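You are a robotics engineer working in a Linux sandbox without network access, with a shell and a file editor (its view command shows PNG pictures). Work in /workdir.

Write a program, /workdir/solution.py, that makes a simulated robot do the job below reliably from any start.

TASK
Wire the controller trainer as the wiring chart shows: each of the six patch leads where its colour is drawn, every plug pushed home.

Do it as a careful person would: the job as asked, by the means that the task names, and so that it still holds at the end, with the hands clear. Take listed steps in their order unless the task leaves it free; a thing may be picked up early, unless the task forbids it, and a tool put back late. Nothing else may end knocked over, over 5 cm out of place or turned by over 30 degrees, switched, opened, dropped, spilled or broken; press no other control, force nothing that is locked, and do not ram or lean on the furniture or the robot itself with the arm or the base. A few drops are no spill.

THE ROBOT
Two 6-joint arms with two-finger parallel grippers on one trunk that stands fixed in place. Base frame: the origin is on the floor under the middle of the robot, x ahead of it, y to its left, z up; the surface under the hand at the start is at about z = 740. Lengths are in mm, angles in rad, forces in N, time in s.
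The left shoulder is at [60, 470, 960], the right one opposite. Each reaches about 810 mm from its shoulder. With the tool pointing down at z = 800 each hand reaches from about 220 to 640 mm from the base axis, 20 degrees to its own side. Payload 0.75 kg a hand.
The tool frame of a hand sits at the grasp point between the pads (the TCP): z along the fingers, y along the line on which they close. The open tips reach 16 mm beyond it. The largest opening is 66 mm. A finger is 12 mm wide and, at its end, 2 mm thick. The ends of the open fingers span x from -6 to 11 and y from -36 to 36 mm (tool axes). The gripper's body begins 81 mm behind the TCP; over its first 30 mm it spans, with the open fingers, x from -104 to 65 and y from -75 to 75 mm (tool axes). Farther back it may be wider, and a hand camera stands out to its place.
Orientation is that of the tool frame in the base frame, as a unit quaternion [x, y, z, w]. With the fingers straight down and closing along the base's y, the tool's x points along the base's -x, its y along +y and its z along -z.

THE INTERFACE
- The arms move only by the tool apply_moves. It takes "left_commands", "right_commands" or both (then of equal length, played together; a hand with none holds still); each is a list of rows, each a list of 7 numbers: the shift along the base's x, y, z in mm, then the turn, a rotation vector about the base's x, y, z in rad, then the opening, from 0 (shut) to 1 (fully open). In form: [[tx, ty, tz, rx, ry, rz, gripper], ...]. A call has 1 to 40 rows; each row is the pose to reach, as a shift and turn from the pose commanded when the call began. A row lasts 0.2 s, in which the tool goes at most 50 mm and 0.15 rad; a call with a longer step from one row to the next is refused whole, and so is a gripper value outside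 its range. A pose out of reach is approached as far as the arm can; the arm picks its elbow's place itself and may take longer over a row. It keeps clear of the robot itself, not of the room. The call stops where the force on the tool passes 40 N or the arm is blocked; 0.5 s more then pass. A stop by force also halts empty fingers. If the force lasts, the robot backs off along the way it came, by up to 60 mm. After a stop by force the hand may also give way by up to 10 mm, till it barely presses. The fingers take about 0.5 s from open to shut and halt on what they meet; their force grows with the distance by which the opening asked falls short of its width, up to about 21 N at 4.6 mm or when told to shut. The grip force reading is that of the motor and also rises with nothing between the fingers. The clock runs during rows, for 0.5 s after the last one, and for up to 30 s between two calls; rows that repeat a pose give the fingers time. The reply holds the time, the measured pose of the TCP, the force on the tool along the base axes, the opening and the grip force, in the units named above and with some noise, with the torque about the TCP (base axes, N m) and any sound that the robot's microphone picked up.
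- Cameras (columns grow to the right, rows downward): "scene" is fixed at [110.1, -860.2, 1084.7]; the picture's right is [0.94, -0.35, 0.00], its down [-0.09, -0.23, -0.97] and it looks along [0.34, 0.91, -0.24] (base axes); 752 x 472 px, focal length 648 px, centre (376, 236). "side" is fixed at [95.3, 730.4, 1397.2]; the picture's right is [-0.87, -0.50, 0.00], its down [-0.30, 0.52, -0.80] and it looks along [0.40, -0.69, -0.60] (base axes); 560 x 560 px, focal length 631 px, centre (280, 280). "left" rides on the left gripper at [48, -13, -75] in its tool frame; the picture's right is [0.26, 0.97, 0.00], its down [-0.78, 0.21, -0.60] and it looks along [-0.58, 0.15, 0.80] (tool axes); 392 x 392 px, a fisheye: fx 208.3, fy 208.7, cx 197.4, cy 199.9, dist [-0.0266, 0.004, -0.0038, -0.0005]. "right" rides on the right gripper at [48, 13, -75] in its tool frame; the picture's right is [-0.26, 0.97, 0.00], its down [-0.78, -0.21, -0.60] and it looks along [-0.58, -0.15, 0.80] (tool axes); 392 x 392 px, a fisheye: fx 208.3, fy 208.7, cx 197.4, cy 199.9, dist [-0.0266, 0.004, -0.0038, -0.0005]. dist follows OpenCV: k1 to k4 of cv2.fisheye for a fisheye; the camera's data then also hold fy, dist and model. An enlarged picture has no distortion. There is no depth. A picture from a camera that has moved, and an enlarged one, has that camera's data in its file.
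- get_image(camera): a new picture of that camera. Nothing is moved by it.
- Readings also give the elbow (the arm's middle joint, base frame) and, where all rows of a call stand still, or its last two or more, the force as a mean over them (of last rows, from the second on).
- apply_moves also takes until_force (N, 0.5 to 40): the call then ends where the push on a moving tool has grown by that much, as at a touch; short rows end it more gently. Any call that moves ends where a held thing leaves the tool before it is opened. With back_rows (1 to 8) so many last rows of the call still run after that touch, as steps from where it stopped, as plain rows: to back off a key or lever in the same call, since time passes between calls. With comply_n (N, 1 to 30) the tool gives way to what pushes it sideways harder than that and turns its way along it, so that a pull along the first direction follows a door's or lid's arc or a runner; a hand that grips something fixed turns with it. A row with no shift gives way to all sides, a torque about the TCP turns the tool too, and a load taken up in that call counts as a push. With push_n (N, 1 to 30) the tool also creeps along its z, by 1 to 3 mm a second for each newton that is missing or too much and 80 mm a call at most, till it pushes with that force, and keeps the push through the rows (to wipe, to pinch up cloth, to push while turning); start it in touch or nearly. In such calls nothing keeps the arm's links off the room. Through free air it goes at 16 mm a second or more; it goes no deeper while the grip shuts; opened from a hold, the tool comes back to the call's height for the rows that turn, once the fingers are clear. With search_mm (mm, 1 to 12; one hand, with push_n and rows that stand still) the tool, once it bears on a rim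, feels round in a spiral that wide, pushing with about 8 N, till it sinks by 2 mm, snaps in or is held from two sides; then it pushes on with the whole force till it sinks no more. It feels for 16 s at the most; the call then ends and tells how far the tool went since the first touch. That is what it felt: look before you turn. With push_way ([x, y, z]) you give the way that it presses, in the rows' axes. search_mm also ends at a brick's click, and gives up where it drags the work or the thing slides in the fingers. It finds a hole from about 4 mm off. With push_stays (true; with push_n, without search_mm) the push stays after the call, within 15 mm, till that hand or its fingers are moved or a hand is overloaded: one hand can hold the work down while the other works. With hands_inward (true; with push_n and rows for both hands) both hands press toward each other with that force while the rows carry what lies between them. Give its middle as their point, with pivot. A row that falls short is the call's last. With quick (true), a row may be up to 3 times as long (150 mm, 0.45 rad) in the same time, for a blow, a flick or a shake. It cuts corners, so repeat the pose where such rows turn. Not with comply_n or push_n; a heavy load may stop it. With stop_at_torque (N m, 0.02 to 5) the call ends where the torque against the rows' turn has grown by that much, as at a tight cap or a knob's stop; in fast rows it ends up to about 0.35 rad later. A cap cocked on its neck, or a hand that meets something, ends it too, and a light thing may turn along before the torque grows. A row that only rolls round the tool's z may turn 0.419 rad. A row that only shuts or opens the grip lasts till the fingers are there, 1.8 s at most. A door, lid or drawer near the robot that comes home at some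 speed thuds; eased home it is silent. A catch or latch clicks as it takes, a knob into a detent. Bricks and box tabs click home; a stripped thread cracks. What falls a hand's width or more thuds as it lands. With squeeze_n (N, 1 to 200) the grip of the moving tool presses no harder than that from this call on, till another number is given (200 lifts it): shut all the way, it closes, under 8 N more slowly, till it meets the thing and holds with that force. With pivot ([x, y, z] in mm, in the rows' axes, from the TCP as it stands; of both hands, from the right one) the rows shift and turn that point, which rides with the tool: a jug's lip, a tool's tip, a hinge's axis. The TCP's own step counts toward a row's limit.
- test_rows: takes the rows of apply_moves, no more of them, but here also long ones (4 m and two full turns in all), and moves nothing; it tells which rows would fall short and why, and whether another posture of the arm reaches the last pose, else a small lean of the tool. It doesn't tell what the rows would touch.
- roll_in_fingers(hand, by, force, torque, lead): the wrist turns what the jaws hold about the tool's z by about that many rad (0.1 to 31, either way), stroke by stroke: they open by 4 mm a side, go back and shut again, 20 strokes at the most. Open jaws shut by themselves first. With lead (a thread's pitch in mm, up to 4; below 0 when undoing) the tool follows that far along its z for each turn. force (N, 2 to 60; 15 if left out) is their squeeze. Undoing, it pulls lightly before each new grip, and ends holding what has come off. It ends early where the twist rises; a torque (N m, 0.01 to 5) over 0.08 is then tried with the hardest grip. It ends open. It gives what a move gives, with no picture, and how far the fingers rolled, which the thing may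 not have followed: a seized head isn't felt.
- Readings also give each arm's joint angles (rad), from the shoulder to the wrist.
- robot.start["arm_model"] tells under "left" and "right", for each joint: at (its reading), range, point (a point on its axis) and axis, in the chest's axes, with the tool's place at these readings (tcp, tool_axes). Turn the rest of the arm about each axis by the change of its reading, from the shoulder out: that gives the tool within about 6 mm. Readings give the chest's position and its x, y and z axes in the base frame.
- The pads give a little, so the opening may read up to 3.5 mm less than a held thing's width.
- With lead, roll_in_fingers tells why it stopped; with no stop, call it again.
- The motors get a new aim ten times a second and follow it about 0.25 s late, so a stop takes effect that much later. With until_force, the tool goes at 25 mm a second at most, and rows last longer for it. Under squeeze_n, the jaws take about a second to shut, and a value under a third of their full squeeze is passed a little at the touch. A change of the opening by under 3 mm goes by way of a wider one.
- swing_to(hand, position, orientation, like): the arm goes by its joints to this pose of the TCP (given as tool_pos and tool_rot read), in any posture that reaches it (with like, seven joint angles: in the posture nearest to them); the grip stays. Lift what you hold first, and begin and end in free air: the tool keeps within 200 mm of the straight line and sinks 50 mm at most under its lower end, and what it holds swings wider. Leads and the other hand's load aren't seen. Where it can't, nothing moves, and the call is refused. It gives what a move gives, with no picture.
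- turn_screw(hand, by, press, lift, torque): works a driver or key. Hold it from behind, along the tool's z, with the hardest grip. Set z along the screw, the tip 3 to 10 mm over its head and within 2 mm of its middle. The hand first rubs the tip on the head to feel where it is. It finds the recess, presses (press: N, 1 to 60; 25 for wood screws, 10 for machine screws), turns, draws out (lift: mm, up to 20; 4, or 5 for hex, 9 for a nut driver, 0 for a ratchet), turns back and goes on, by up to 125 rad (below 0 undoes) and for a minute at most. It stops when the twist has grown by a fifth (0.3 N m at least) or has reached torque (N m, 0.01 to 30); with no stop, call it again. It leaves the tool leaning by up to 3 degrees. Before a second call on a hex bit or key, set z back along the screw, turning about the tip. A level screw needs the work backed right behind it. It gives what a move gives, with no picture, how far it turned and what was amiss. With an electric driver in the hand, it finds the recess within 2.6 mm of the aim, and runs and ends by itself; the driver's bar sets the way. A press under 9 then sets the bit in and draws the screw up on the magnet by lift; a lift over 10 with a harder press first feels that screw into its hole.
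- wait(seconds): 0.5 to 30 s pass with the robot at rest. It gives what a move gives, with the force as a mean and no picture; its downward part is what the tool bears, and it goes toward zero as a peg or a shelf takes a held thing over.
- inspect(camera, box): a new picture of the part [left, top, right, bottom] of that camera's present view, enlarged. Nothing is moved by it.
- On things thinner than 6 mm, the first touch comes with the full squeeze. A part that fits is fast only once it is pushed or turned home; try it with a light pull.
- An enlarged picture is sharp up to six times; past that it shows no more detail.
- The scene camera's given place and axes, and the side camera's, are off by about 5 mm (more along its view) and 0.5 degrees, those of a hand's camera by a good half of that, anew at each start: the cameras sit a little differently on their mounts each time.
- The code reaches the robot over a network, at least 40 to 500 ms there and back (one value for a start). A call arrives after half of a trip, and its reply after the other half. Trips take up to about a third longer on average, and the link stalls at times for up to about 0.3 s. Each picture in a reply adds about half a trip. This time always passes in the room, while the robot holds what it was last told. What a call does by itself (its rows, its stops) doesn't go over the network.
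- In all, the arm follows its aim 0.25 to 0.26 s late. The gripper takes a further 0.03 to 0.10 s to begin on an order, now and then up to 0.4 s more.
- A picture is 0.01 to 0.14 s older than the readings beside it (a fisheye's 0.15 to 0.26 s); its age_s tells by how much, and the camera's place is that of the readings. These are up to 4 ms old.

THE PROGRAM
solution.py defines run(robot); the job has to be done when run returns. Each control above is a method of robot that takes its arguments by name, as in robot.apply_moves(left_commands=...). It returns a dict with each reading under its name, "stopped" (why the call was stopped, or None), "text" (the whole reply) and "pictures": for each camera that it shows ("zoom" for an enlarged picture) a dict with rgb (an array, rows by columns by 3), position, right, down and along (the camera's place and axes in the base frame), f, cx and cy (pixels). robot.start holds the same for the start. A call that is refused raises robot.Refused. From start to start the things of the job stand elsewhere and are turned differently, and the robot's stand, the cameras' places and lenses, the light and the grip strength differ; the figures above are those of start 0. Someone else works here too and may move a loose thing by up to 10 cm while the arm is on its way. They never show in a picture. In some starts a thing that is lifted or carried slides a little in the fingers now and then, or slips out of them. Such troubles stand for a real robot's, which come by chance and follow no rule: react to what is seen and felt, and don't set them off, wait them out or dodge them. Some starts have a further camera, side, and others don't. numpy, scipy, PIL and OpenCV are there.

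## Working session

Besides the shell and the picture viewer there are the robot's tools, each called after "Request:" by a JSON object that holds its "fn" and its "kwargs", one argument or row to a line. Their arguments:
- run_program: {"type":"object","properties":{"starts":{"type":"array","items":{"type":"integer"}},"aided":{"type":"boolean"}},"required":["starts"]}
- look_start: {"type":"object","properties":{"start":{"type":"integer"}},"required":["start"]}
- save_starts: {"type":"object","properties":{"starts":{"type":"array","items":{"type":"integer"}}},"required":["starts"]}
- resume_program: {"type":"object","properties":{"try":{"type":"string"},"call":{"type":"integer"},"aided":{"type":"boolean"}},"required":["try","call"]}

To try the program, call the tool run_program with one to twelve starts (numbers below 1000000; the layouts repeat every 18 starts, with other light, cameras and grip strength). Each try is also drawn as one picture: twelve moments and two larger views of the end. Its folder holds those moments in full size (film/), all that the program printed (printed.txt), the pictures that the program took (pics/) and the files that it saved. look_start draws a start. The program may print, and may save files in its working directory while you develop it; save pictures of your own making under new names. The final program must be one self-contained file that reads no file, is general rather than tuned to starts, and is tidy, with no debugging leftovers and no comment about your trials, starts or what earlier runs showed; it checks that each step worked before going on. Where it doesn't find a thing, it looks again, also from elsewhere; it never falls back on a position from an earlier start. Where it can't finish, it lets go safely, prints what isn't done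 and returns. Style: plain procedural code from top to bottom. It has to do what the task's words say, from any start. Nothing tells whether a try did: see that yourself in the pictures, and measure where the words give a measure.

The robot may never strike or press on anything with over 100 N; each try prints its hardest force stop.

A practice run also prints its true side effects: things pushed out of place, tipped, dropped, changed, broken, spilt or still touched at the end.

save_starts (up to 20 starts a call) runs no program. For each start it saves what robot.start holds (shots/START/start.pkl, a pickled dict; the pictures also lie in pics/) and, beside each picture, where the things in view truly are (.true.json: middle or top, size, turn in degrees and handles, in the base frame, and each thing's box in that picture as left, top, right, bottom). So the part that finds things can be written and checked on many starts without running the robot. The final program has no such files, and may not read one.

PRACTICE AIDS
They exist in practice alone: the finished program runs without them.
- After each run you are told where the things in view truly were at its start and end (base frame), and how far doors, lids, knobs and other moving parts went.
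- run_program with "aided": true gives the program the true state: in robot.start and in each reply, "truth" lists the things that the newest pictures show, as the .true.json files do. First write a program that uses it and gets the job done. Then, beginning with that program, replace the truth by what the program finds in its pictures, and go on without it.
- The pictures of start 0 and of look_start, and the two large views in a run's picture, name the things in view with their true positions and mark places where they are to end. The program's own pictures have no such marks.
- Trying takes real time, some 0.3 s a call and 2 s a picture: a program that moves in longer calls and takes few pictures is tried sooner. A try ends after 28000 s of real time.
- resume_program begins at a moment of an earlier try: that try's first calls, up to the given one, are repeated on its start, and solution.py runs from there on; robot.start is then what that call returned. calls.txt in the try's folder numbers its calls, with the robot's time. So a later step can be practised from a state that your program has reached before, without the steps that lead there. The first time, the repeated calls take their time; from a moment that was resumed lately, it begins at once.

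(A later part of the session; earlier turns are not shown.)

```bash
cd /workdir/dev; ls; wc -l p*.py; cat p1.py
```

```text
__pycache__
aims.py
bak16
bak19
bak23
brief.py
cal.pkl
cal.py
cal2.py
calls.py
cases.py
dbg.py
e21.py
e22.py
e23.py
e24.py
e25.py
e26.py
ed.py
f1.py
f2.py
fake.py
fr.py
h1.py
h10.py
h2.py
h3.py
h4.py
h5.py
h6.py
h7.py
h8.py
h9.py
k1.py
k2.py
k3.py
log.py
m1.py
m10.py
m2.py
m3.py
m4.py
m5.py
m6.py
m7.py
m8.py
m9.py
mont.py
p1.py
p2.py
p3.py
p4.py
p5.py
p5_old.py
p6.py
p6_old.py
pushes.py
pushes2.py
rec.py
resume.txt
seg.py
t1.py
t10.py
t11.py
t12.py
t13.py
t14.py
t15.py
t16.py
t17.py
t18.py
t19.py
t2.py
t20.py
t3.py
t4.py
t5.py
t6.py
t7.py
t8.py
t9.py
tr.py
tr2.py
undefined.py
v1.py
v10.py
v11.py
v12.py
v13.py
v2.py
v3.py
v4.py
v5.py
v6.py
v7.py
v8.py
v9.py
wrapper.py
   446 p1.py
   210 p2.py
   172 p3.py
    56 p4.py
   409 p5.py
   226 p5_old.py
   532 p6.py
   182 p6_old.py
    28 pushes.py
    12 pushes2.py
  2273 total
"""Wires the controller trainer with six patch leads, as its wiring chart shows."""
import functools
import itertools
from typing import NamedTuple

import cv2
import numpy as np
from scipy.optimize import least_squares, linear_sum_assignment
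from scipy.spatial import KDTree
from scipy.spatial.transform import Rotation

UP = np.array([0.0, 0.0, 1.0])
FLAT = np.array([1.0, 1.0, 0.0])
SIDE = {"left": 1, "right": -1}
OTHER = {"left": "right", "right": "left"}
OPENING = 66.0

JOINT_LOW = np.array([-1.9, -1.7, 0.45, -2.95, 0.2, -2.95])
JOINT_HIGH = np.array([1.9, 1.17, 3.0, 2.95, 2.13, 2.95])
FRICTION = np.array([0.002, 0.019, 0.005, 0.002, 0.002, 0.002])  # usual lag of each joint behind its aim
STIFFNESS = np.array([250, 215, 480, 63, 250, 10])  # N m for each rad that a joint is held off its aim
UPPER_ARM, ELBOW_BEND, FOREARM, HAND_LENGTH = 305.85, 0.196, 300.0, 199.7
FINGER = ((-3, 9, 2.5, 16), (-9, 14, 7, -2), (-14, 18, 12, -18), (-19, 23, 17, -35), (-28, 31, 21, -58),
          (-22, 22, 21, -75))  # sections: least x, greatest x, thickness, z
TIPS = 20  # so many of the hand's points lie on the ends of the fingers

TABLE_Z, TRAINER_HEIGHT = 740.0, 50.0
TRAINER_MIDDLE, TRAINER_HALF = np.array([6.5, 0, -25]), np.array([94.5, 134, 25])
RING = 9.0
# Sockets in the panel's frame: the far row from left to right, then the near row.
SOCKETS = np.array([[x, (2.5 - column) * 42, 0] for x in (46.0, -46.0) for column in range(6)])
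CHART_SCALE, CHART_LEAN = 1.03, np.radians(60)
CHART_MIDDLE, CHART_HALF = np.array([-14, 0, -10]), np.array([158, 218, 14])  # the sheet, from its drawing

PLUG = np.array([(0, 0.7), (2, 1.6), (13.99, 1.6), (14, 5.2), (15, 6.05), (44, 6.05), (47, 3.8), (57, 2.6)])  # radius by length
PIN = 14  # how deep a plug's tip is in the panel when it is home
WOOD = (0.14, -0.24, 2.4)  # tints of the table
# The leads against the wood: red less green, blue less green, least and greatest lightness.
COLOURS = {"red": (0.75, 0.13, -0.6, 0.3), "blue": (-0.52, 0.72, -0.6, 0.3), "yellow": (0.05, -0.82, -0.5, 0.4),
           "black": (-0.11, 0.15, -2, -0.3), "white": (-0.12, 0.15, 0.08, 2), "green": (-0.78, -0.23, -0.6, 0.3)}
PAD, GRIP_AT = np.array([0.4, 0, 11]), 35  # where the pads grip: in the tool frame, and from the plug's tip
READY_ANGLE = np.radians(51)  # between the fingers and the pin
READY_ANGLES = READY_ANGLE + np.radians([-15, -10, -5, 0, 5, 11])
GRASP_GAP, RELEASE_GAP = 26.0, 23.0
SWEEP = 18  # how far beside its socket a plug is set down, to shove a cable out of its way
SLACK = 235  # how far from its seated plug a lead's other end can lie undisturbed
TRAIL = 290  # how far a loose plug trails behind the carried end of its lead
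LANE = -145  # where a lead is drawn past the trainer's front, in the panel's frame
DETOURS = ((0, 0), (0, -60), (50, 0), (0, 60), (0, -120), (50, 60), (110, 0), (-40, 0), (110, -80), (110, 80), (-80, 0),
           (-80, 60), (180, 0))  # of a path: upward, and away from the robot
STEP = 1.5  # mm for each pixel of a top view
TIME_LIMIT = 2300

state = {}
#DEBUG
def log(*a, **k):
    if state.get('logger'): state['logger'](*a, **k)
#END


# ---------------------------------------------------------------- geometry

def length(v):
    return np.sqrt(np.square(v).sum(-1))


def unit(v):
    return np.asarray(v, float) / (length(v)[..., None] + 1e-12)


def turn(vector):
    return cv2.Rodrigues(np.array(vector, float))[0]


def turn_of(matrix):
    return Rotation.from_matrix(matrix).as_rotvec()


def turn_onto(a, b):
    """The least turn that takes direction a to direction b."""
    normal = np.cross(a, b)
    return turn(unit(normal) * np.arctan2(length(normal), a @ b))


def about_z(a):
    c, s = np.cos(a), np.sin(a)
    return np.array([[c, -s, 0], [s, c, 0], [0, 0, 1]])


def about_y(a):
    c, s = np.cos(a), np.sin(a)
    return np.array([[c, 0, s], [0, 1, 0], [-s, 0, c]])


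def wrap(a):
    return (a + np.pi) % (2 * np.pi) - np.pi


def heading(v):
    return np.arctan2(v[1], v[0])


def box_distance(points, half):
    outside = np.abs(points) - half
    return length(np.maximum(outside, 0)) + np.minimum(outside.max(-1), 0)


# ---------------------------------------------------------------- the arms

def shoulder(hand):
    return np.array([60.0, 470.0 * SIDE[hand], 960.0])


def arm_links(hand, q):
    """Elbow, wrist and tool axes at these joint angles."""
    s = -SIDE[hand]
    waist = about_z(s * q[0])
    elbow = shoulder(hand) + UPPER_ARM * (waist @ about_y(q[1] + ELBOW_BEND))[:, 2]
    forearm = waist @ about_y(q[1] + q[2])
    axes = forearm @ about_z(s * q[3]) @ about_y(q[4]) @ about_z(s * q[5])
    return elbow, elbow + FOREARM * forearm[:, 2], axes


def forward(hand, q):
    _, wrist, axes = arm_links(hand, q)
    return wrist + HAND_LENGTH * axes[:, 2], axes


def arm_angles(hand, point, lever):
    """The angles of waist, shoulder and elbow that bring the end of a lever on the forearm to a point, or near it."""
    d, link = point - shoulder(hand), np.hypot(lever[0], lever[2])
    out = np.sqrt(max(d[0] ** 2 + d[1] ** 2 - lever[1] ** 2, 1))
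    span = np.clip(np.hypot(out, d[2]), abs(UPPER_ARM - link) + 50, UPPER_ARM + link - 0.1)
    lift = np.arccos((UPPER_ARM ** 2 + span ** 2 - link ** 2) / (2 * UPPER_ARM * span))
    bend = np.arccos((UPPER_ARM ** 2 + link ** 2 - span ** 2) / (2 * UPPER_ARM * link))
    return np.array([SIDE[hand] * (np.arctan2(lever[1], out) - heading(d)), np.arctan2(out, d[2]) - lift - ELBOW_BEND,
                     np.pi - bend + ELBOW_BEND - np.arctan2(lever[0], lever[2])])


def inverse(hand, place, axes, like=None):
    """Joint angles for a tool pose, or as near as the arm reaches: with the wrist bent forward, or nearest to like."""
    s = -SIDE[hand]
    q = arm_angles(hand, place - HAND_LENGTH * axes[:, 2], FOREARM * UP)
    m = (about_z(s * q[0]) @ about_y(q[1] + q[2])).T @ axes
    wrist = np.array([s * np.arctan2(m[1, 2], m[0, 2]), np.arccos(np.clip(m[2, 2], -1, 1)),
                      s * np.arctan2(m[2, 1], -m[2, 0])])
    if like is not None:
        options = [like[3:] + wrap(w - like[3:]) for w in (wrist, wrist * [1, -1, 1] + [np.pi, 0, np.pi])]
        wrist = min(options, key=lambda w: np.abs(w - like[3:]).sum())
    return np.r_[q, wrist]


def with_wrist(hand, place, wrist):
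    """Joint angles that bring the tool to a place, or near it, with the wrist's three joints as given."""
    lever = FOREARM * UP + HAND_LENGTH * (about_z(-SIDE[hand] * wrist[0]) @ about_y(wrist[1]))[:, 2]
    return np.r_[np.clip(arm_angles(hand, place, lever), JOINT_LOW[:3], JOINT_HIGH[:3]), wrist]


def joint_room(q):
    """How far these joint angles stay inside the range in which the arm works well."""
    bent_back = q[4] * np.sin(min(np.pi - abs(q[3]), np.pi / 2))  # distance from where the forearm's roll ends
    return min(np.minimum(q - JOINT_LOW, JOINT_HIGH - q).min(), bent_back - 0.13)


def read_pose(hand):
    reading = state["reading"]
    return np.array(reading[hand + "_tool_pos"]), Rotation.from_quat(reading[hand + "_tool_rot"]).as_matrix()


def read_joints(hand):
    return inverse(hand, *read_pose(hand), np.delete(state["reading"][hand + "_joint angles"], 2))


def joints(hand):
    """The joint angles as they truly are, by the calibration."""
    return read_joints(hand) + state["offsets"][hand][:6]


def pose(hand):
    return forward(hand, joints(hand))


def width(hand):
    return state["reading"][hand + "_gripper_width"]


# ---------------------------------------------------------------- keeping clear

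@functools.cache
def hand_points(hand, gap):
    """Points on the outside of the hand, in its tool frame, from the fingertips back."""
    sections = np.vstack([np.linspace(a, b, 4, endpoint=False) for a, b in zip(FINGER, FINGER[1:])])
    fingers = [(x, side * (gap / 2 + thick), z) for x0, x1, thick, z in sections for x in (x0, x1) for side in (1, -1)]
    rail = [(x, y, z) for x, z in ((-23, -77), (0, -77), (20, -77), (-23, -110), (20, -110)) for y in range(-75, 76, 15)]
    bracket = [(x, y, z) for x, z in ((-103, -93), (-118, -123), (-85, -102), (-66, -112), (-40, -105)) for y in (-21, 0, 21)]
    lens = [(x, y - 13 * SIDE[hand], z) for x, z in ((63, -83), (56, -70), (40, -75), (54, -95)) for y in (-13, 0, 13)]
    wrist = itertools.product((-35, 35), (-35, 35), (-140, -200))
    return np.array([*fingers, *rail, *bracket, *lens, *wrist], float)


def free_space(points):
    """Distance of points from the trainer, its seated plugs, the chart and the robot's own stand."""
    middle, axes = state["panel"]
    local = (points - middle) @ axes
    plugs = box_distance(local - SOCKETS[list(state["seated"]), None], [0, 0, 48]) - 6
    shoulders = [length((points - shoulder(hand)) * FLAT) - 100 + np.clip(points[:, 2] - 1000, 0, 50) for hand in SIDE]
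    middle, axes, half = state["chart"]
    return np.min([box_distance(local - TRAINER_MIDDLE, TRAINER_HALF), *plugs, box_distance((points - middle) @ axes, half),
                   box_distance(points - [-25, 0, 735], [200, 900, 100]), *shoulders], axis=0)


def socket_place(socket):
    middle, axes = state["panel"]
    return middle + axes @ SOCKETS[socket]


def table_z():
    return state["panel"][0][2] - TRAINER_HEIGHT


def arm_points(hand, q, gap):
    """Points on the hand and along the forearm at these joint angles."""
    elbow, wrist, axes = arm_links(hand, q)
    return wrist + (hand_points(hand, gap) + HAND_LENGTH * UP) @ axes.T, np.linspace(wrist, elbow, 8)[:4]


def clearance(hand, q, gap, skip=0):
    """How far the arm stays from everything known. The hand's first points are skipped, twice as many for the table."""
    points, forearm = arm_points(hand, q, gap)
    return min(free_space(points[skip:]).min(), points[2 * skip:, 2].min() - table_z(), free_space(forearm).min() - 40)


def among_arches(hand, q, gap):
    """How deep the hand reaches into the room where the cables of seated plugs may arch."""
    middle, axes = state["panel"]
    local = (arm_points(hand, q, gap)[0] - middle) @ axes
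    return max([0] + [55 - box_distance(local - SOCKETS[socket], [0, 0, 75]).min() for socket in state["seated"]])


def under_domes(hand, q, gap):
    """How deep the hand reaches into the room where the cable of a wired lead may stand up as a loop."""
    points, seated = arm_points(hand, q, gap)[0], state["seated"]
    return max([0] + [155 - length(points - (socket_place(a) + socket_place(b)) / 2 - 45 * UP).min()
                      for a, b in itertools.combinations(seated, 2) if seated[a] == seated[b]])


def climb(hand, q, level):
    """Joint angles that lead straight up to a level. The tool keeps its lean as far as the wrist allows."""
    (place, axes), path = forward(hand, q), [q]
    for z in np.linspace(place[2], level, int((level - place[2]) / 20) + 2)[1:] if level > place[2] else []:
        wrist = inverse(hand, place * FLAT + z * UP, axes, path[-1])[3:]
        free = joint_room(np.r_[0, 0, 1, wrist]) > min(0, joint_room(q)) - 0.03
        path.append(with_wrist(hand, place * FLAT + z * UP, wrist if free else path[-1][3:]))
        axes = axes if free else forward(hand, path[-1])[1]
    return path


def plan_path(hand, goal, height, via):
    """Joint angles that lead up to a clear height, across by way of some points, and down to the goal."""
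    start, gap = joints(hand), state["gap"][hand]
    needed = min(25, clearance(hand, start, gap) - 2, clearance(hand, goal, gap) - 2)
    brush = max(among_arches(hand, start, gap), among_arches(hand, goal, gap)) + 5
    level = max(height, min(forward(hand, q)[0][2] for q in (start, goal)))
    best = np.inf, None
    for rise, bow in DETOURS:
        up, down = (climb(hand, q, level + rise) for q in (start, goal))
        first, last = forward(hand, up[-1])[0], forward(hand, down[-1])[0]
        points = np.array([first, *(np.add(via, [bow / 3, 0, rise]) if len(via) else [(first + last) / 2 + [bow, 0, 0]]), last])
        done = np.cumsum(np.r_[0, length(np.diff(points, axis=0)) + 1])[:, None]
        stations = np.c_[points, up[-1][3:] + (down[-1] - up[-1])[3:] * done / done[-1]]
        route = [point for a, b in zip(stations, stations[1:])
                 for point in np.linspace(a, b, int(max(length((b - a)[:3]) / 30, length((b - a)[3:]) / 0.16)) + 2)[1:]]
        across = [with_wrist(hand, point[:3], point[3:]) for point in route[:-1]]
        path = up[1:] + across + down[::-1]
        fault = max(5 * max(0, needed - clearance(hand, q, gap)) + max(0, among_arches(hand, q, gap) - brush) for q in path)
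        if gap:
            depths = [under_domes(hand, q, gap) for q in (up[-1], down[-1], *across)]
            fault += max(0, max(depths) - max(depths[:2]) - 10)
        best = min(best, (fault + abs(rise) / 20, path), key=lambda option: option[0])
        if not fault:
            break
    if best[0] > 10: state['note'].append(f'joint path {best[0]:.0f}' + str([(forward(hand, q)[0].round().astype(int).tolist(), round(clearance(hand, q, gap)), round(clearance(hand, q, gap, 0) - free_space(arm_points(hand, q, gap)[1]).min() + 40), round(among_arches(hand, q, gap))) for q in [max(best[1], key=lambda q: 5 * max(0, needed - clearance(hand, q, gap)) + max(0, among_arches(hand, q, gap) - brush))]]).replace(' ', ''))#DBG
    return np.array(best[1])


# ---------------------------------------------------------------- moving

def send(hand, aims, base=None, **options):
    """Plays tool poses, counted from the last aim or else from the pose that is read; tells whether all of them ran."""
    base = base or read_pose(hand)
    for first in range(0, len(aims), 40):
        part = aims[first:first + 40]
        rows = [np.r_[place - base[0], turn_of(axes @ base[1].T), state["gap"][hand] / OPENING].tolist()
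                for place, axes in part]
        state["reading"] = state["robot"].apply_moves(**{hand + "_commands": rows}, **options)
        state["heard"] += state["reading"].get("heard", "")
        if state["reading"]["stopped"]:
            state["stirred"] |= not options
            return False
        base = part[-1]
    return True


def follow(hand, path, **options):
    """Runs through joint angles. Each joint is led by its friction, and let off at the end."""
    path = np.vstack([joints(hand), path]) - state["offsets"][hand][:6]
    led = path[1:] + state["friction"][hand] * np.clip(np.diff(path, axis=0) / 0.0005, -1, 1)
    corners = [path[0], *led, led[-1], led[-1], led[-1], path[-1]]
    aims = []
    for a, b in zip(corners, corners[1:]):
        for steps in itertools.count(1):
            poses = [forward(hand, q) for q in np.linspace(a, b, steps + 1)]
            if all(length(p[0] - n[0]) < 45 and length(turn_of(p[1] @ n[1].T)) < 0.145 for p, n in zip(poses, poses[1:])):
                break
        aims += poses[1:]
    state["heard"] = ""
    send(hand, aims, **options)
    if "pop" in state["heard"]:
        state["loosened"] |= set(state["seated"])


def feel_friction(hand):
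    """Rocks the shoulder in free air. After each reversal it falls short by twice the friction not yet allowed for."""
    lost = []
    for way in (-1, 1, -1, 1, -1, 1):
        goal = joints(hand) + [0, 0.03 * way, 0, 0, 0, 0]
        follow(hand, [goal])
        lost.append(way * (goal - joints(hand))[1])
    state["friction"][hand][1] += np.clip(np.mean(lost[2:]) / 2, -0.009, 0.009)
    log('friction', hand, 1000 * np.array(lost), 1000 * state["friction"][hand])


def glide(hand, place, axes=None, step=15.0, **options):
    """Moves the tool along a straight line; tells by how much it falls short."""
    p0, a0 = pose(hand)
    swing = np.zeros(3) if axes is None else turn_of(axes @ a0.T)
    path = [joints(hand)]
    for t in np.linspace(0, 1, int(length(place - p0) / step) + 2)[1:]:
        path.append(inverse(hand, p0 + t * (place - p0), turn(t * swing) @ a0, path[-1]))
    follow(hand, path[1:], **options)
    return length(pose(hand)[0] - place)


def press(hand, forces):
    """Pushes straight down with the pads, or pulls up, with one force after the other till a plug snaps in or comes out.

    The joints are soft, so each is aimed beyond its place by as much as its share of the load asks.
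    """
    start, last = read_joints(hand), read_pose(hand)
    place, axes = last
    torques = np.array([(place + axes @ PAD - p - a @ PAD)[2] for p, a in (forward(hand, start + step) for step in np.eye(6) / 1000)])
    state["heard"] = ""
    for force in (*forces, 0):
        if not force or "snap" not in state["heard"] and read_pose(hand)[0][2] < place[2] + PIN:
            q = inverse(hand, place * FLAT + read_pose(hand)[0] * UP, axes, start)
            aim = q + force * torques / STIFFNESS + state["friction"][hand] * np.clip(5 * force * torques, -1, 1)
            steps = np.linspace(inverse(hand, *last, start), aim, 3)[[1, 2, 2]]
            last = forward(hand, aim) if send(hand, [forward(hand, step) for step in steps], last) else read_pose(hand)
            state['note'].append((force, (read_pose(hand)[0] - place).round(1).tolist()))#DBG


def travel(hand, goal, height, via=()):
    """Takes the arm through free air to these joint angles; tells whether it got there."""
    for attempt in range(3):
        follow(hand, plan_path(hand, goal, height, () if attempt else via))
        (place, axes), (wanted, wanted_axes) = pose(hand), forward(hand, goal)
        if length(place - wanted) < 30 and length(turn_of(axes @ wanted_axes.T)) < 0.15:
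            return True
    return False


def set_gap(hand, gap):
    state["gap"][hand] = gap
    send(hand, [read_pose(hand)] * 2)


def park(hand):
    """Takes a hand out of the way, high up before its own shoulder."""
    goal = inverse(hand, shoulder(hand) + [270, -20 * SIDE[hand], 60], about_y(np.pi))
    if length(pose(hand)[0] - forward(hand, goal)[0]) > 40:
        travel(hand, goal, table_z() + 220)


# ---------------------------------------------------------------- pictures

def mount(hand, shift):
    """Place and axes (as columns: right, down, along) of a hand's camera in its tool frame."""
    swing = about_z(np.radians(-15 * SIDE[hand]))
    return swing @ [50.0, 0, -75] + shift, swing @ about_y(-0.6435) @ about_z(np.pi / 2)


def camera_pose(hand, read, offsets):
    place, axes = forward(hand, read + offsets[:6])
    eye, camera = mount(hand, offsets[6:])
    return place + axes @ eye, axes @ camera


def look(hand, points):
    """An enlarged picture from the hand's camera that just takes in these points."""
    place, axes = camera_pose(hand, read_joints(hand), state["offsets"][hand])
    centre, focus, size = state["lens"][hand]
    d = unit((points - place) @ axes)
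    pixels = centre + focus * np.minimum(np.arccos(d[:, 2:]), 0.75) * unit(d[:, :2])
    half = np.clip(np.ptp(pixels, axis=0).max() / 2, size / 12, size / 3.6)
    middle = np.clip((pixels.min(0) + pixels.max(0)) / 2, half + size / 9, size - half - size / 9)
    picture = state["robot"].inspect(camera=hand, box=[int(v) for v in np.r_[middle - half, middle + half]])
    picture = picture["pictures"]["zoom"]
    return dict(hand=hand, read=read_joints(hand), gap=width(hand), place=place, axes=axes, rgb=picture["rgb"],
                f=picture["f"], centre=np.array([picture["cx"], picture["cy"]]))


def around(point, radius):
    """Points on a level circle."""
    angles = np.arange(8) * np.pi / 4
    return point + radius * np.c_[np.cos(angles), np.sin(angles), 0 * angles]


def view_poses(hand, target, distance, slants=(0, 0.25, 0.5, 0.75), high=0.22):
    """Joint angles from which the hand's camera looks down on a point, so high in its picture; the handiest first."""
    eye, camera = mount(hand, 0)
    sight = camera @ unit([0, -high, 1])
    away = unit((target - shoulder(hand)) * FLAT)
    now, options = joints(hand), []
    for slant, spin in itertools.product(slants, np.arange(16) * np.pi / 8):
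        line = np.sin(slant) * away - np.cos(slant) * UP
        axes = turn(line * spin) @ turn_onto(sight, line)
        q = inverse(hand, target - distance * line - axes @ eye, axes)
        if joint_room(q) > 0.1 and clearance(hand, q, OPENING) > 60 and under_domes(hand, q, OPENING) < 5:
            options.append((8 * slant + np.abs(q - now) @ [1, 1, 1, 0.5, 0.5, 0.5], q))
    return [q for _, q in sorted(options, key=lambda option: option[0])]


def project(view, points):
    p = (points - view["place"]) @ view["axes"]
    return view["centre"] + view["f"] * p[..., :2] / np.maximum(p[..., 2:], 1e-3)


def rays(view, pixels):
    flat = (pixels - view["centre"]) / view["f"]
    return unit(np.concatenate([flat, np.ones_like(flat[..., :1])], -1) @ view["axes"].T)


def sample(image, pixels):
    """Image values at a two-dimensional array of pixel places."""
    p = np.clip(pixels - 0.5, -5, 5000).astype(np.float32)
    return cv2.remap(image, p[..., 0], p[..., 1], cv2.INTER_LINEAR)
```

```bash
cd /workdir/dev; cat p5.py
```

```text
from p4 import *
#CUT


# ---------------------------------------------------------------- finding loose plugs

def body(plug):
    """The middle of a plug, which is given by its tip and the direction of its pin."""
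    return plug[0] - 30 * plug[1]


def tail(plug):
    return plug[0] - 57 * plug[1]


def over_trainer(points, margin):
    middle, axes = state["panel"]
    return (np.abs((points - middle) @ axes - TRAINER_MIDDLE) < TRAINER_HALF + margin)[..., :2].all(-1)


def rest_level(points):
    """The height of a plug's axis when it lies at a place, on the table or on the trainer."""
    return table_z() + 6.05 + TRAINER_HEIGHT * over_trainer(points, -3)


def likely_plugs(view, colour, middle, radius):
    """Candidates for loose plugs of a colour about a point, on the table and on the trainer."""
    found = []
    for level in {rest_level(point) for point in [*around(middle, radius), *around(middle, radius / 2), middle]}:
        found += [(score, (tip, pin)) for score, tip, pin in spot_plugs(view, colour, middle * FLAT + level * UP, radius)
                  if score > 0.4 and rest_level(tip - 30 * pin) == level]
    return sorted(found, key=lambda candidate: -candidate[0])


def at_rest(plug, eye):
    """Slides a plug along the line of sight till it bears on what is under it, unless it clearly hangs in the air."""
    tip, pin = plug
    points, sight = tip - PLUG[:, :1] * pin, body(plug) - eye
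    gap = (points[:, 2] - PLUG[:, 1] * length(pin * FLAT) - rest_level(points) + 6.05).min()
    return (tip - sight * gap / sight[2] if gap < 0.04 * length(sight) else tip), pin


def confirm_plug(hand, colour, plug, known=False):
    """Takes a close picture of a loose plug and fits its outline; gives its exact pose, or None if it is not one."""
    view = look(hand, around(body(plug), 45))
    eye = view["place"]
    firm = 0.002 * length(body(plug) - eye), 0.1
    options = [fit_plug(view, *plug, firm=firm) if known else (0, *plug)]
    spotted = [other for _, other in likely_plugs(view, colour, body(plug), 60)
               if length(np.cross(body(other) - body(plug), unit(body(plug) - eye))) < 22]
    guesses = (1, 0, 0), (1, 0.25, 0), (1, 0.5, 0), (1, 0, 9), (1, 0, -9), (1, 0.8, 0), (1, 1.1, 0), (-1, 0, 0), (-1, 0.7, 0)
    for other, (way, lean, slide) in itertools.product(spotted[:2], guesses):
        if max(option[0] for option in options) < 0.9:
            pin = turn(unit(np.cross(way * other[1], body(other) - eye)) * lean) @ (way * other[1])
            share, tip, pin = fit_plug(view, *at_rest((body(other) + (30 + slide) * pin, pin), eye), firm=firm)
            options.append((share - 0.1 * abs(pin[2]), tip, pin))
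    share, *plug = max(options, key=lambda option: option[0])
    rested = at_rest(plug, eye)
    if share > 0.65:
        note_cables(view, body(rested), 40)
    log('confirm', colour, round(share, 2), body(rested), np.degrees(heading(plug[1])).round(), 'pitch', np.degrees(-np.arcsin(plug[1][2])).round(), 'slid', (rested[0]-plug[0])[2].round(1), view=view, plug=plug)
    return rested if share > 0.65 else None


def view_spot(spot, radius):
    """Looks down on a place with the nearer hand that can; gives the picture, or None."""
    for hand in sorted(SIDE, key=lambda hand: length(spot - shoulder(hand)) + 0.3 * length(spot - pose(hand)[0])):
        options = view_poses(hand, spot, 300)
        if options:
            make_room(hand, spot)
            if travel(hand, options[0], table_z() + 180):
                view = look(hand, around(spot, radius))
                note_cables(view, spot, radius)
                return view
    return None


def make_room(hand, spot):
    """Parks the other hand unless it is well away from this one's work."""
    other = pose(OTHER[hand])[0]
    if SIDE[hand] * (min(spot, pose(hand)[0], key=lambda point: SIDE[hand] * point[1])[1] - other[1]) < 450:
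        park(OTHER[hand])


def search_spots():
    """Places that together cover the table round the trainer."""
    middle = state["panel"][0] * FLAT + UP * (table_z() + 6)
    return [middle + [x, y, 0] for x, y in ((-60, 230), (70, 260), (70, 410), (-70, 410), (-150, 0), (-60, -230),
                                            (70, -260), (70, -410), (-70, -410), (60, 0), (-170, 180), (-170, -180))]


def find_plugs(colour, count):
    """So many loose plugs of a colour: sought where they were last seen, then everywhere."""
    found = []
    hints = [body(plug) for plug in state["loose"].get(colour, [])]
    spots = ([np.mean(hints, axis=0)] if len(hints) > 1 and length(hints[0] - hints[1]) < 130 else []) + hints
    spots += sorted(search_spots(), key=lambda spot: min([length(spot - hint) for hint in hints], default=0))
    for spot in spots:
        if any(length(spot - body(plug)) < 15 for plug in found):
            continue
        view = view_spot(spot, 170)
        for _, plug in likely_plugs(view, colour, spot, 190)[:4] if view else []:
            if all(length(body(plug) - body(other)) > 11 for other in found):
                plug = confirm_plug(view["hand"], colour, plug)
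                if plug and all(length(body(plug) - body(other)) > 9 for other in found):
                    found.append(plug)
            if len(found) == count:
                state["loose"][colour] = found
                return found
    state["loose"][colour] = found
    return found


def survey():
    """Looks the table over and notes where each lead's plugs seem to lie."""
    seen = {colour: [] for colour in COLOURS}
    for spot in search_spots()[:9]:
        view = view_spot(spot, 190)
        for colour in COLOURS if view else []:
            seen[colour] += likely_plugs(view, colour, spot, 180)
    for colour, candidates in seen.items():
        plugs = []
        for _, plug in sorted(candidates, key=lambda candidate: -candidate[0]):
            if all(length(body(plug) - body(other)) > 18 for other in plugs):
                plugs.append(plug)
        state["loose"][colour] = plugs[:2]


def check_trainer(offset):
    """Looks at the trainer again, in case it has shifted, and strikes off plugs whose sockets show empty."""
    for reach, swing in ((30, 0.12), (130, 0.44), (130, 0.88)):
        view = view_spot(state["panel"][0] + offset, 130 + reach)
        offset = -offset
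        if not view:
            continue
        middle, axes, shares, alike = locate_panel(view, *state["panel"], reach + 10, swing)
        log('tracked', middle - state['panel'][0], np.degrees(turn_of(axes @ state['panel'][1].T)), shares.sum().round(1), round(alike, 2), view=view, panel=(middle, axes))
        if alike > 0.38 and shares.sum() > (2 if length(middle - state["panel"][0]) < 15 else 3) and axes[2, 2] > 0.995:
            sight = middle - view["place"]
            state["panel"] = middle + sight * (state["panel"][0] - middle)[2] / sight[2], about_z(heading(axes[:, 0]))
            state["stirred"] = False
            image, mask = flatten(view, middle + 8 * UP, axes, (90, 130), 1)
            for socket, share in socket_shares(tints(image), mask, state["seated"]).items():
                if shares[socket] > 0.88 and share < 0.2:
                    log('doubt', socket, share)
                    del state["seated"][socket]
            return True
    return False


def socket_shares(image, mask, colours):
    """How much the middles of some sockets show the colours given for them, in a flattened picture of the panel."""
    image = image - np.median(image[mask > 0], axis=0) + [*COLOURS["white"][:2], 0]
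    return {socket: share_of(colour, image[int(x) + 88:int(x) + 93, int(y) + 128:int(y) + 133] + [0, 0, 0.3 * (colour == "white")]).mean()
            for socket, colour in colours.items() for x, y, _ in [SOCKETS[socket]]}


# ---------------------------------------------------------------- planning grasps

class Grasp(NamedTuple):
    angle: float  # from the fingers to the pin
    flip: float  # the turn about the fingers
    roll: float = 0  # about the plug
    skew: float = 0  # by which the closing fingers swing the plug
    shift: float = 0  # by which they push it sideways


def grasp_gap(grasp):
    """Rolled fingers open less, so that the lower one does not keep the other from the plug."""
    return GRASP_GAP - 20 * abs(grasp.roll)


def swung(plug, skew, shift=0):
    """A lying plug after it has swung about the place where it is gripped, and slid sideways."""
    pin = about_z(skew) @ plug[1]
    return plug[0] + GRIP_AT * (pin - plug[1]) + shift * about_z(heading(pin))[:, 1], pin


def grasp_pose(plug, grasp):
    """The tool pose that holds a loose plug; the fingertips go down to what it lies on, unless it stands well up."""
    tip, pin = swung(plug, grasp.skew, grasp.shift)
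    axes = (about_z(heading(pin)) @ about_y(-np.arcsin(pin[2])) @ turn([grasp.roll, 0, 0])
            @ about_y(np.pi / 2 + grasp.angle) @ about_z(grasp.flip))
    place = tip - GRIP_AT * pin - axes @ PAD
    return place * FLAT + UP * max(floor_height(plug, axes, grasp_gap(grasp)), place[2] - 5), axes


def floor_height(plug, axes, gap):
    """The tool's height when the open fingertips touch what a plug lies on."""
    return rest_level(plug[0] - GRIP_AT * plug[1]) - 6.05 - (hand_points("left", gap)[:4] @ axes[2]).min()


def way_out(hand, place, axes, gap):
    """The direction in which the open hand comes to a grasp and leaves it, or None: along the fingers if there is room."""
    points, q = place + hand_points(hand, gap)[TIPS:] @ axes.T, inverse(hand, place, axes)
    needed = min(free_space(points).min(), 12) - 1
    for way in (-axes[:, 2], unit(UP - axes[:, 2]), UP):
        if (way[2] > 0.5 and all(joint_room(inverse(hand, place + back * way, axes, q)) > 0.02 for back in (30, 65))
                and free_space(np.vstack([points + back * way for back in (12, 25, 45, 65)])).min() > needed):
            return way
    return None


def pinches(plug, place, axes):
    """How many of the fingers would sweep a cable in, as they close on a plug that lies on the table."""
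    frame = about_z(heading(plug[1]))
    along, across = ((state["cables"][:, :2] - (plug[0] - GRIP_AT * plug[1])[:2]) @ frame[:2, :2]).T
    own = state["cables"][:, 2] == list(COLOURS).index(state["colour"])
    beside = across[(np.abs(along) < 10) & (np.abs(across) < 16) & (np.abs(across) > np.where(own, 12, 6))]
    tips = hand_points("left", 12)[:4] @ axes.T
    return sum((side * beside > 0).sum() > 4 and place[2] + tips[side * tips @ frame[:, 1] > 0, 2].min(initial=99) < table_z() + 5
               for side in (1, -1))


def grasp_cost(hand, plug, grasp, margin=1.0):
    """How awkward a grasp is; infinite where the arm can't do it."""
    (place, axes), gap = grasp_pose(plug, grasp), grasp_gap(grasp)
    q = inverse(hand, place, axes)
    if joint_room(q) < 0.06 * margin:
        return np.inf
    free = clearance(hand, q, gap, TIPS)
    if free > 0 and not over_trainer(plug[0] - GRIP_AT * plug[1], -3):
        free = min(free, free_space(place + hand_points(hand, gap)[:TIPS] @ axes.T).min() + 3)
    if free < 5 * margin or way_out(hand, place, axes, gap) is None:
        return np.inf
    end_on = abs(unit(place + axes @ mount(hand, 0)[0] - body(plug)) @ plug[1]) > 0.75
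    return (bending(grasp) + 4 * max(0, 0.25 - joint_room(q)) + max(0, 20 - free) / 10 + end_on
            + among_arches(hand, q, gap) / 15 + 4 * pinches(plug, place, axes))


def bending(grasp):
    """The cost of a grasp's being other than square."""
    return 3 * abs(grasp.roll) + 12 * grasp.roll ** 2 + 3 * abs(grasp.skew) + abs(grasp.shift) / 4


def best_grasp(hand, plug, angle, flip, margin=1.0):
    """The best grasp at this angle and turn of the fingers, with its cost. One that has failed here costs more."""
    best = np.inf, None
    near_wall = over_trainer(body(plug), 30)
    grasps = [Grasp(angle, flip, *rest) for rest in itertools.product(
        (0, -0.15, 0.15, -0.3, 0.3), (0, -0.17, 0.17, -0.33, 0.33), (0, -3.5, 3.5, -7, 7) if near_wall else (0,))]
    if joint_room(inverse(hand, *grasp_pose(plug, grasps[0]))) > -0.5:
        for grasp in sorted(grasps, key=bending):
            if bending(grasp) < best[0]:
                best = min(best, (grasp_cost(hand, plug, grasp, margin), grasp), key=lambda option: option[0])
    failures = sum(other == hand and failed.flip == flip and abs(failed.angle - angle) < 0.4 and length(spot - body(plug)) < 20
                   for other, failed, spot in state["failed"])
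    return best[0] + 2.5 * failures, best[1]


def socket_place(socket):
    middle, axes = state["panel"]
    return middle + axes @ SOCKETS[socket]


def upright_pose(held, point, bearing):
    """The tool pose that puts a held plug's tip at a point, pin down, with the fingers pointing along a bearing."""
    axes = turn_onto(held[1], -UP)
    axes = about_z(bearing - heading(axes[:, 2])) @ axes
    return point - axes @ held[0], axes


def best_bearing(hand, socket, held, margin=1.0, shunned=()):
    """The best direction from which a hand plugs into a socket, with its cost."""
    point, options = socket_place(socket), [(np.inf, 0)]
    taken = np.reshape([socket_place(other) for other in state["seated"]], (-1, 3))
    for bearing in np.arange(-2.4, 2.41, 0.08):
        low, high = (inverse(hand, *upright_pose(held, point + height * UP, bearing)) for height in (-PIN, 70))
        room = min(joint_room(low), joint_room(high))
        if room > 0.05 * margin:
            eye = camera_pose(hand, low, np.r_[np.zeros(6), state["offsets"][hand][6:]])[0]
            free = clearance(hand, low, RELEASE_GAP, TIPS)
            hidden = free_space(np.linspace(eye, point + 20 * UP, 12)[1:-2]).min() < 6
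            if free > 4 * margin:
                cables = np.maximum(0, 1 - length((taken - eye) * FLAT) / 120).sum()
                cost = 4 * max(0, 0.35 - room) + max(0, 18 - free) / 5 + hidden + 0.2 * abs(low[3]) + 1.5 * cables
                options.append((cost + sum(max(0, 1 - 3 * abs(bearing - other)) for other in shunned), bearing))
    return min(options)


def ready_hold(angle):
    """A plug's pose in the tool frame when it is gripped square, at an angle to the fingers."""
    pin = about_y(angle)[:, 2]
    return PAD + GRIP_AT * pin, pin


def socket_costs(socket):
    """For each hand and each angle of the grasp, how awkward it is to plug into a socket."""
    return {(hand, angle): best_bearing(hand, socket, ready_hold(angle))[0] + 4 * abs(angle - READY_ANGLE)
            for hand in SIDE for angle in READY_ANGLES}


def plan_direct(plug, costs):
    """The cost, the hand and the grasp to take a plug straight to the socket whose costs are given."""
    best = np.inf, None, None
    for (hand, angle), socket_cost in sorted(costs.items(), key=lambda item: item[1]):
        if socket_cost < best[0]:
            cost, grasp = best_grasp(hand, plug, angle, np.pi)
            best = min(best, (cost + socket_cost, hand, grasp), key=lambda option: option[0])
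    return best


def plan_picks(plug):
    """All ways to pick a plug up: their costs, hands and grasps."""
    for margin in (1, 0.2):
        picks = [(*best_grasp(hand, plug, angle, flip, margin), hand) for hand in SIDE for flip in (0, np.pi)
                 for angle in np.radians([50, 65, 90, 115, 130])]
        if min(pick[0] for pick in picks) < 8:
            break
    return [(cost, hand, grasp) for cost, grasp, hand in picks if grasp]


def picks_of(plug):
    """The ways to pick a plug up, planned once in each step."""
    key = tuple(plug[0])
    if key not in state["picks"]:
        state["picks"][key] = plan_picks(plug)
    return state["picks"][key]


def staging_places():
    """Plug poses on the table before and beside the trainer."""
    middle, axes = state["panel"]
    spots = [(x, y) for x in (-130, -150, -170) for y in range(-240, 241, 40)]
    spots += [(x, side * y) for x in (-90, -50, -10, 30, 70) for y in (185, 210, 235, 260) for side in (1, -1)]
    return [(middle + axes @ [x, y, 6.05 - TRAINER_HEIGHT] + 30 * pin, pin)
            for x, y in spots for pin in (about_z(angle)[:, 0] for angle in np.arange(-5, 6) * 0.35)]


def drag_cost(place, partner):
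    """How badly a plug that is laid at a place drags its loose partner, draws the cable over the trainer or crowds it."""
    apart = length((tail(place) - tail(partner)) * FLAT)
    return (max(0, apart - 260) / 30 + 3 * over_trainer(np.linspace(tail(place), tail(partner), 12), 5).any()
            + max(0, 90 - length(body(place) - body(partner))) / 15)


def places_to_plug_from(costs, anchor, partner):
    """Staging places with the cost of plugging in from them. The tail is to stay near the lead's first socket, the anchor."""
    takers = {hand: min((cost, angle) for (other, angle), cost in costs.items() if other == hand and angle > READY_ANGLE - 0.1)
              for hand in SIDE}
    places = []
    for place in staging_places():
        outward = (tail(place) - anchor) * FLAT
        strain = length(outward) - SLACK
        if strain < 25 and not (partner and on_panel(anchor)[1] * on_panel(body(place))[1] < 0):
            sprung = swung(place, 0.25 * np.cross(place[1], unit(outward))[2])
            ready = min([9] + [cost + grasp_cost(hand, sprung, Grasp(angle, np.pi))
                               for hand, (cost, angle) in takers.items() if cost < np.inf])
            places.append((ready + (drag_cost(place, partner) if partner else 0) + max(0, strain + 25) / 15
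                           + (1 - place[1] @ unit(outward)) / 3, place))
    return places


def places_to_hand_over(taker):
    """Staging places that both hands may reach, with the cost of one hand's taking a plug from them to its own side."""
    grasps = [Grasp(angle, flip) for angle in np.radians([50, 70, 90, 115]) for flip in (0, np.pi)]
    return [(min([20] + [grasp_cost(taker, place, grasp) for grasp in grasps]) + 1 - SIDE[taker] * place[1][1], place)
            for place in staging_places() if abs(body(place)[1]) < 230 and SIDE[taker] * place[1][1] > -0.1]


def twist(hand, first, last):
    """How far the hand turns about the vertical on its way from one tool pose to another."""
    path = np.linspace(inverse(hand, *first), inverse(hand, *last), 7)
    return abs(wrap(np.diff([heading(forward(hand, q)[1][:, 1]) for q in path])).sum())


def plan_move(plug, picks, places):
    """The hand, the grasp and the place to lay a plug down, clear of the trainer, the other leads and the table's edge."""
    cables = KDTree(state["cables"][state["cables"][:, 2] != list(COLOURS).index(state["colour"]), :2])
    options = []
    for cost, place in places:
        room = free_space(np.array([place[0], place[0] - 75 * place[1]])).min()
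        inland = min(place[0][0], tail(place)[0]) - state["edge"]
        if room > 15 and inland > 0:
            crowd = max(0, 36 - cables.query([place[0][:2], body(place)[:2], tail(place)[:2]], 5)[0][:, -1].min()) / 9
            tried = sum(max(0, 2 - length(place[0] - other[0]) / 30) for other in state["tried"])
            options.append((cost + crowd + tried + max(0, 45 - inland) / 25 + max(0, 45 - room) / 20
                            + abs(wrap(heading(place[1]) - heading(plug[1]))) / 2, place))
    best = np.inf, None, None, None
    for cost, place in sorted(options, key=lambda option: option[0]):
        for pick_cost, hand, grasp in picks:
            if cost + pick_cost < best[0]:
                total = cost + pick_cost + grasp_cost(hand, place, Grasp(*grasp[:2]))
                if total < best[0]:
                    total += 4 * max(0, twist(hand, grasp_pose(plug, grasp), grasp_pose(place, Grasp(*grasp[:2]))) - 2)
                best = min(best, (total, hand, grasp, place), key=lambda option: option[0])
    return best[1:]


def on_panel(point):
    """A point in the panel's frame."""
    middle, axes = state["panel"]
    return (point - middle) @ axes


def lane_route(start, side, end):
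    """Points by which a lead is drawn round the trainer's front toward one side, from a start to so far out."""
    middle, axes = state["panel"]
    corners = [y for y in (-190, 0, 190) if side * on_panel(start)[1] + 40 < y < end - 40]
    return [middle + axes @ [LANE, side * y, 105 - TRAINER_HEIGHT] for y in corners]


def dragged(partner, route):
    """Where a loose plug is likely to end up when the other end of its lead takes a route."""
    for point in route:
        pull = (point - tail(partner)) * FLAT
        if length(pull) > TRAIL:
            partner = point * FLAT - (TRAIL + 57) * unit(pull) + UP * (table_z() + 6.05), -unit(pull)
    return partner
```

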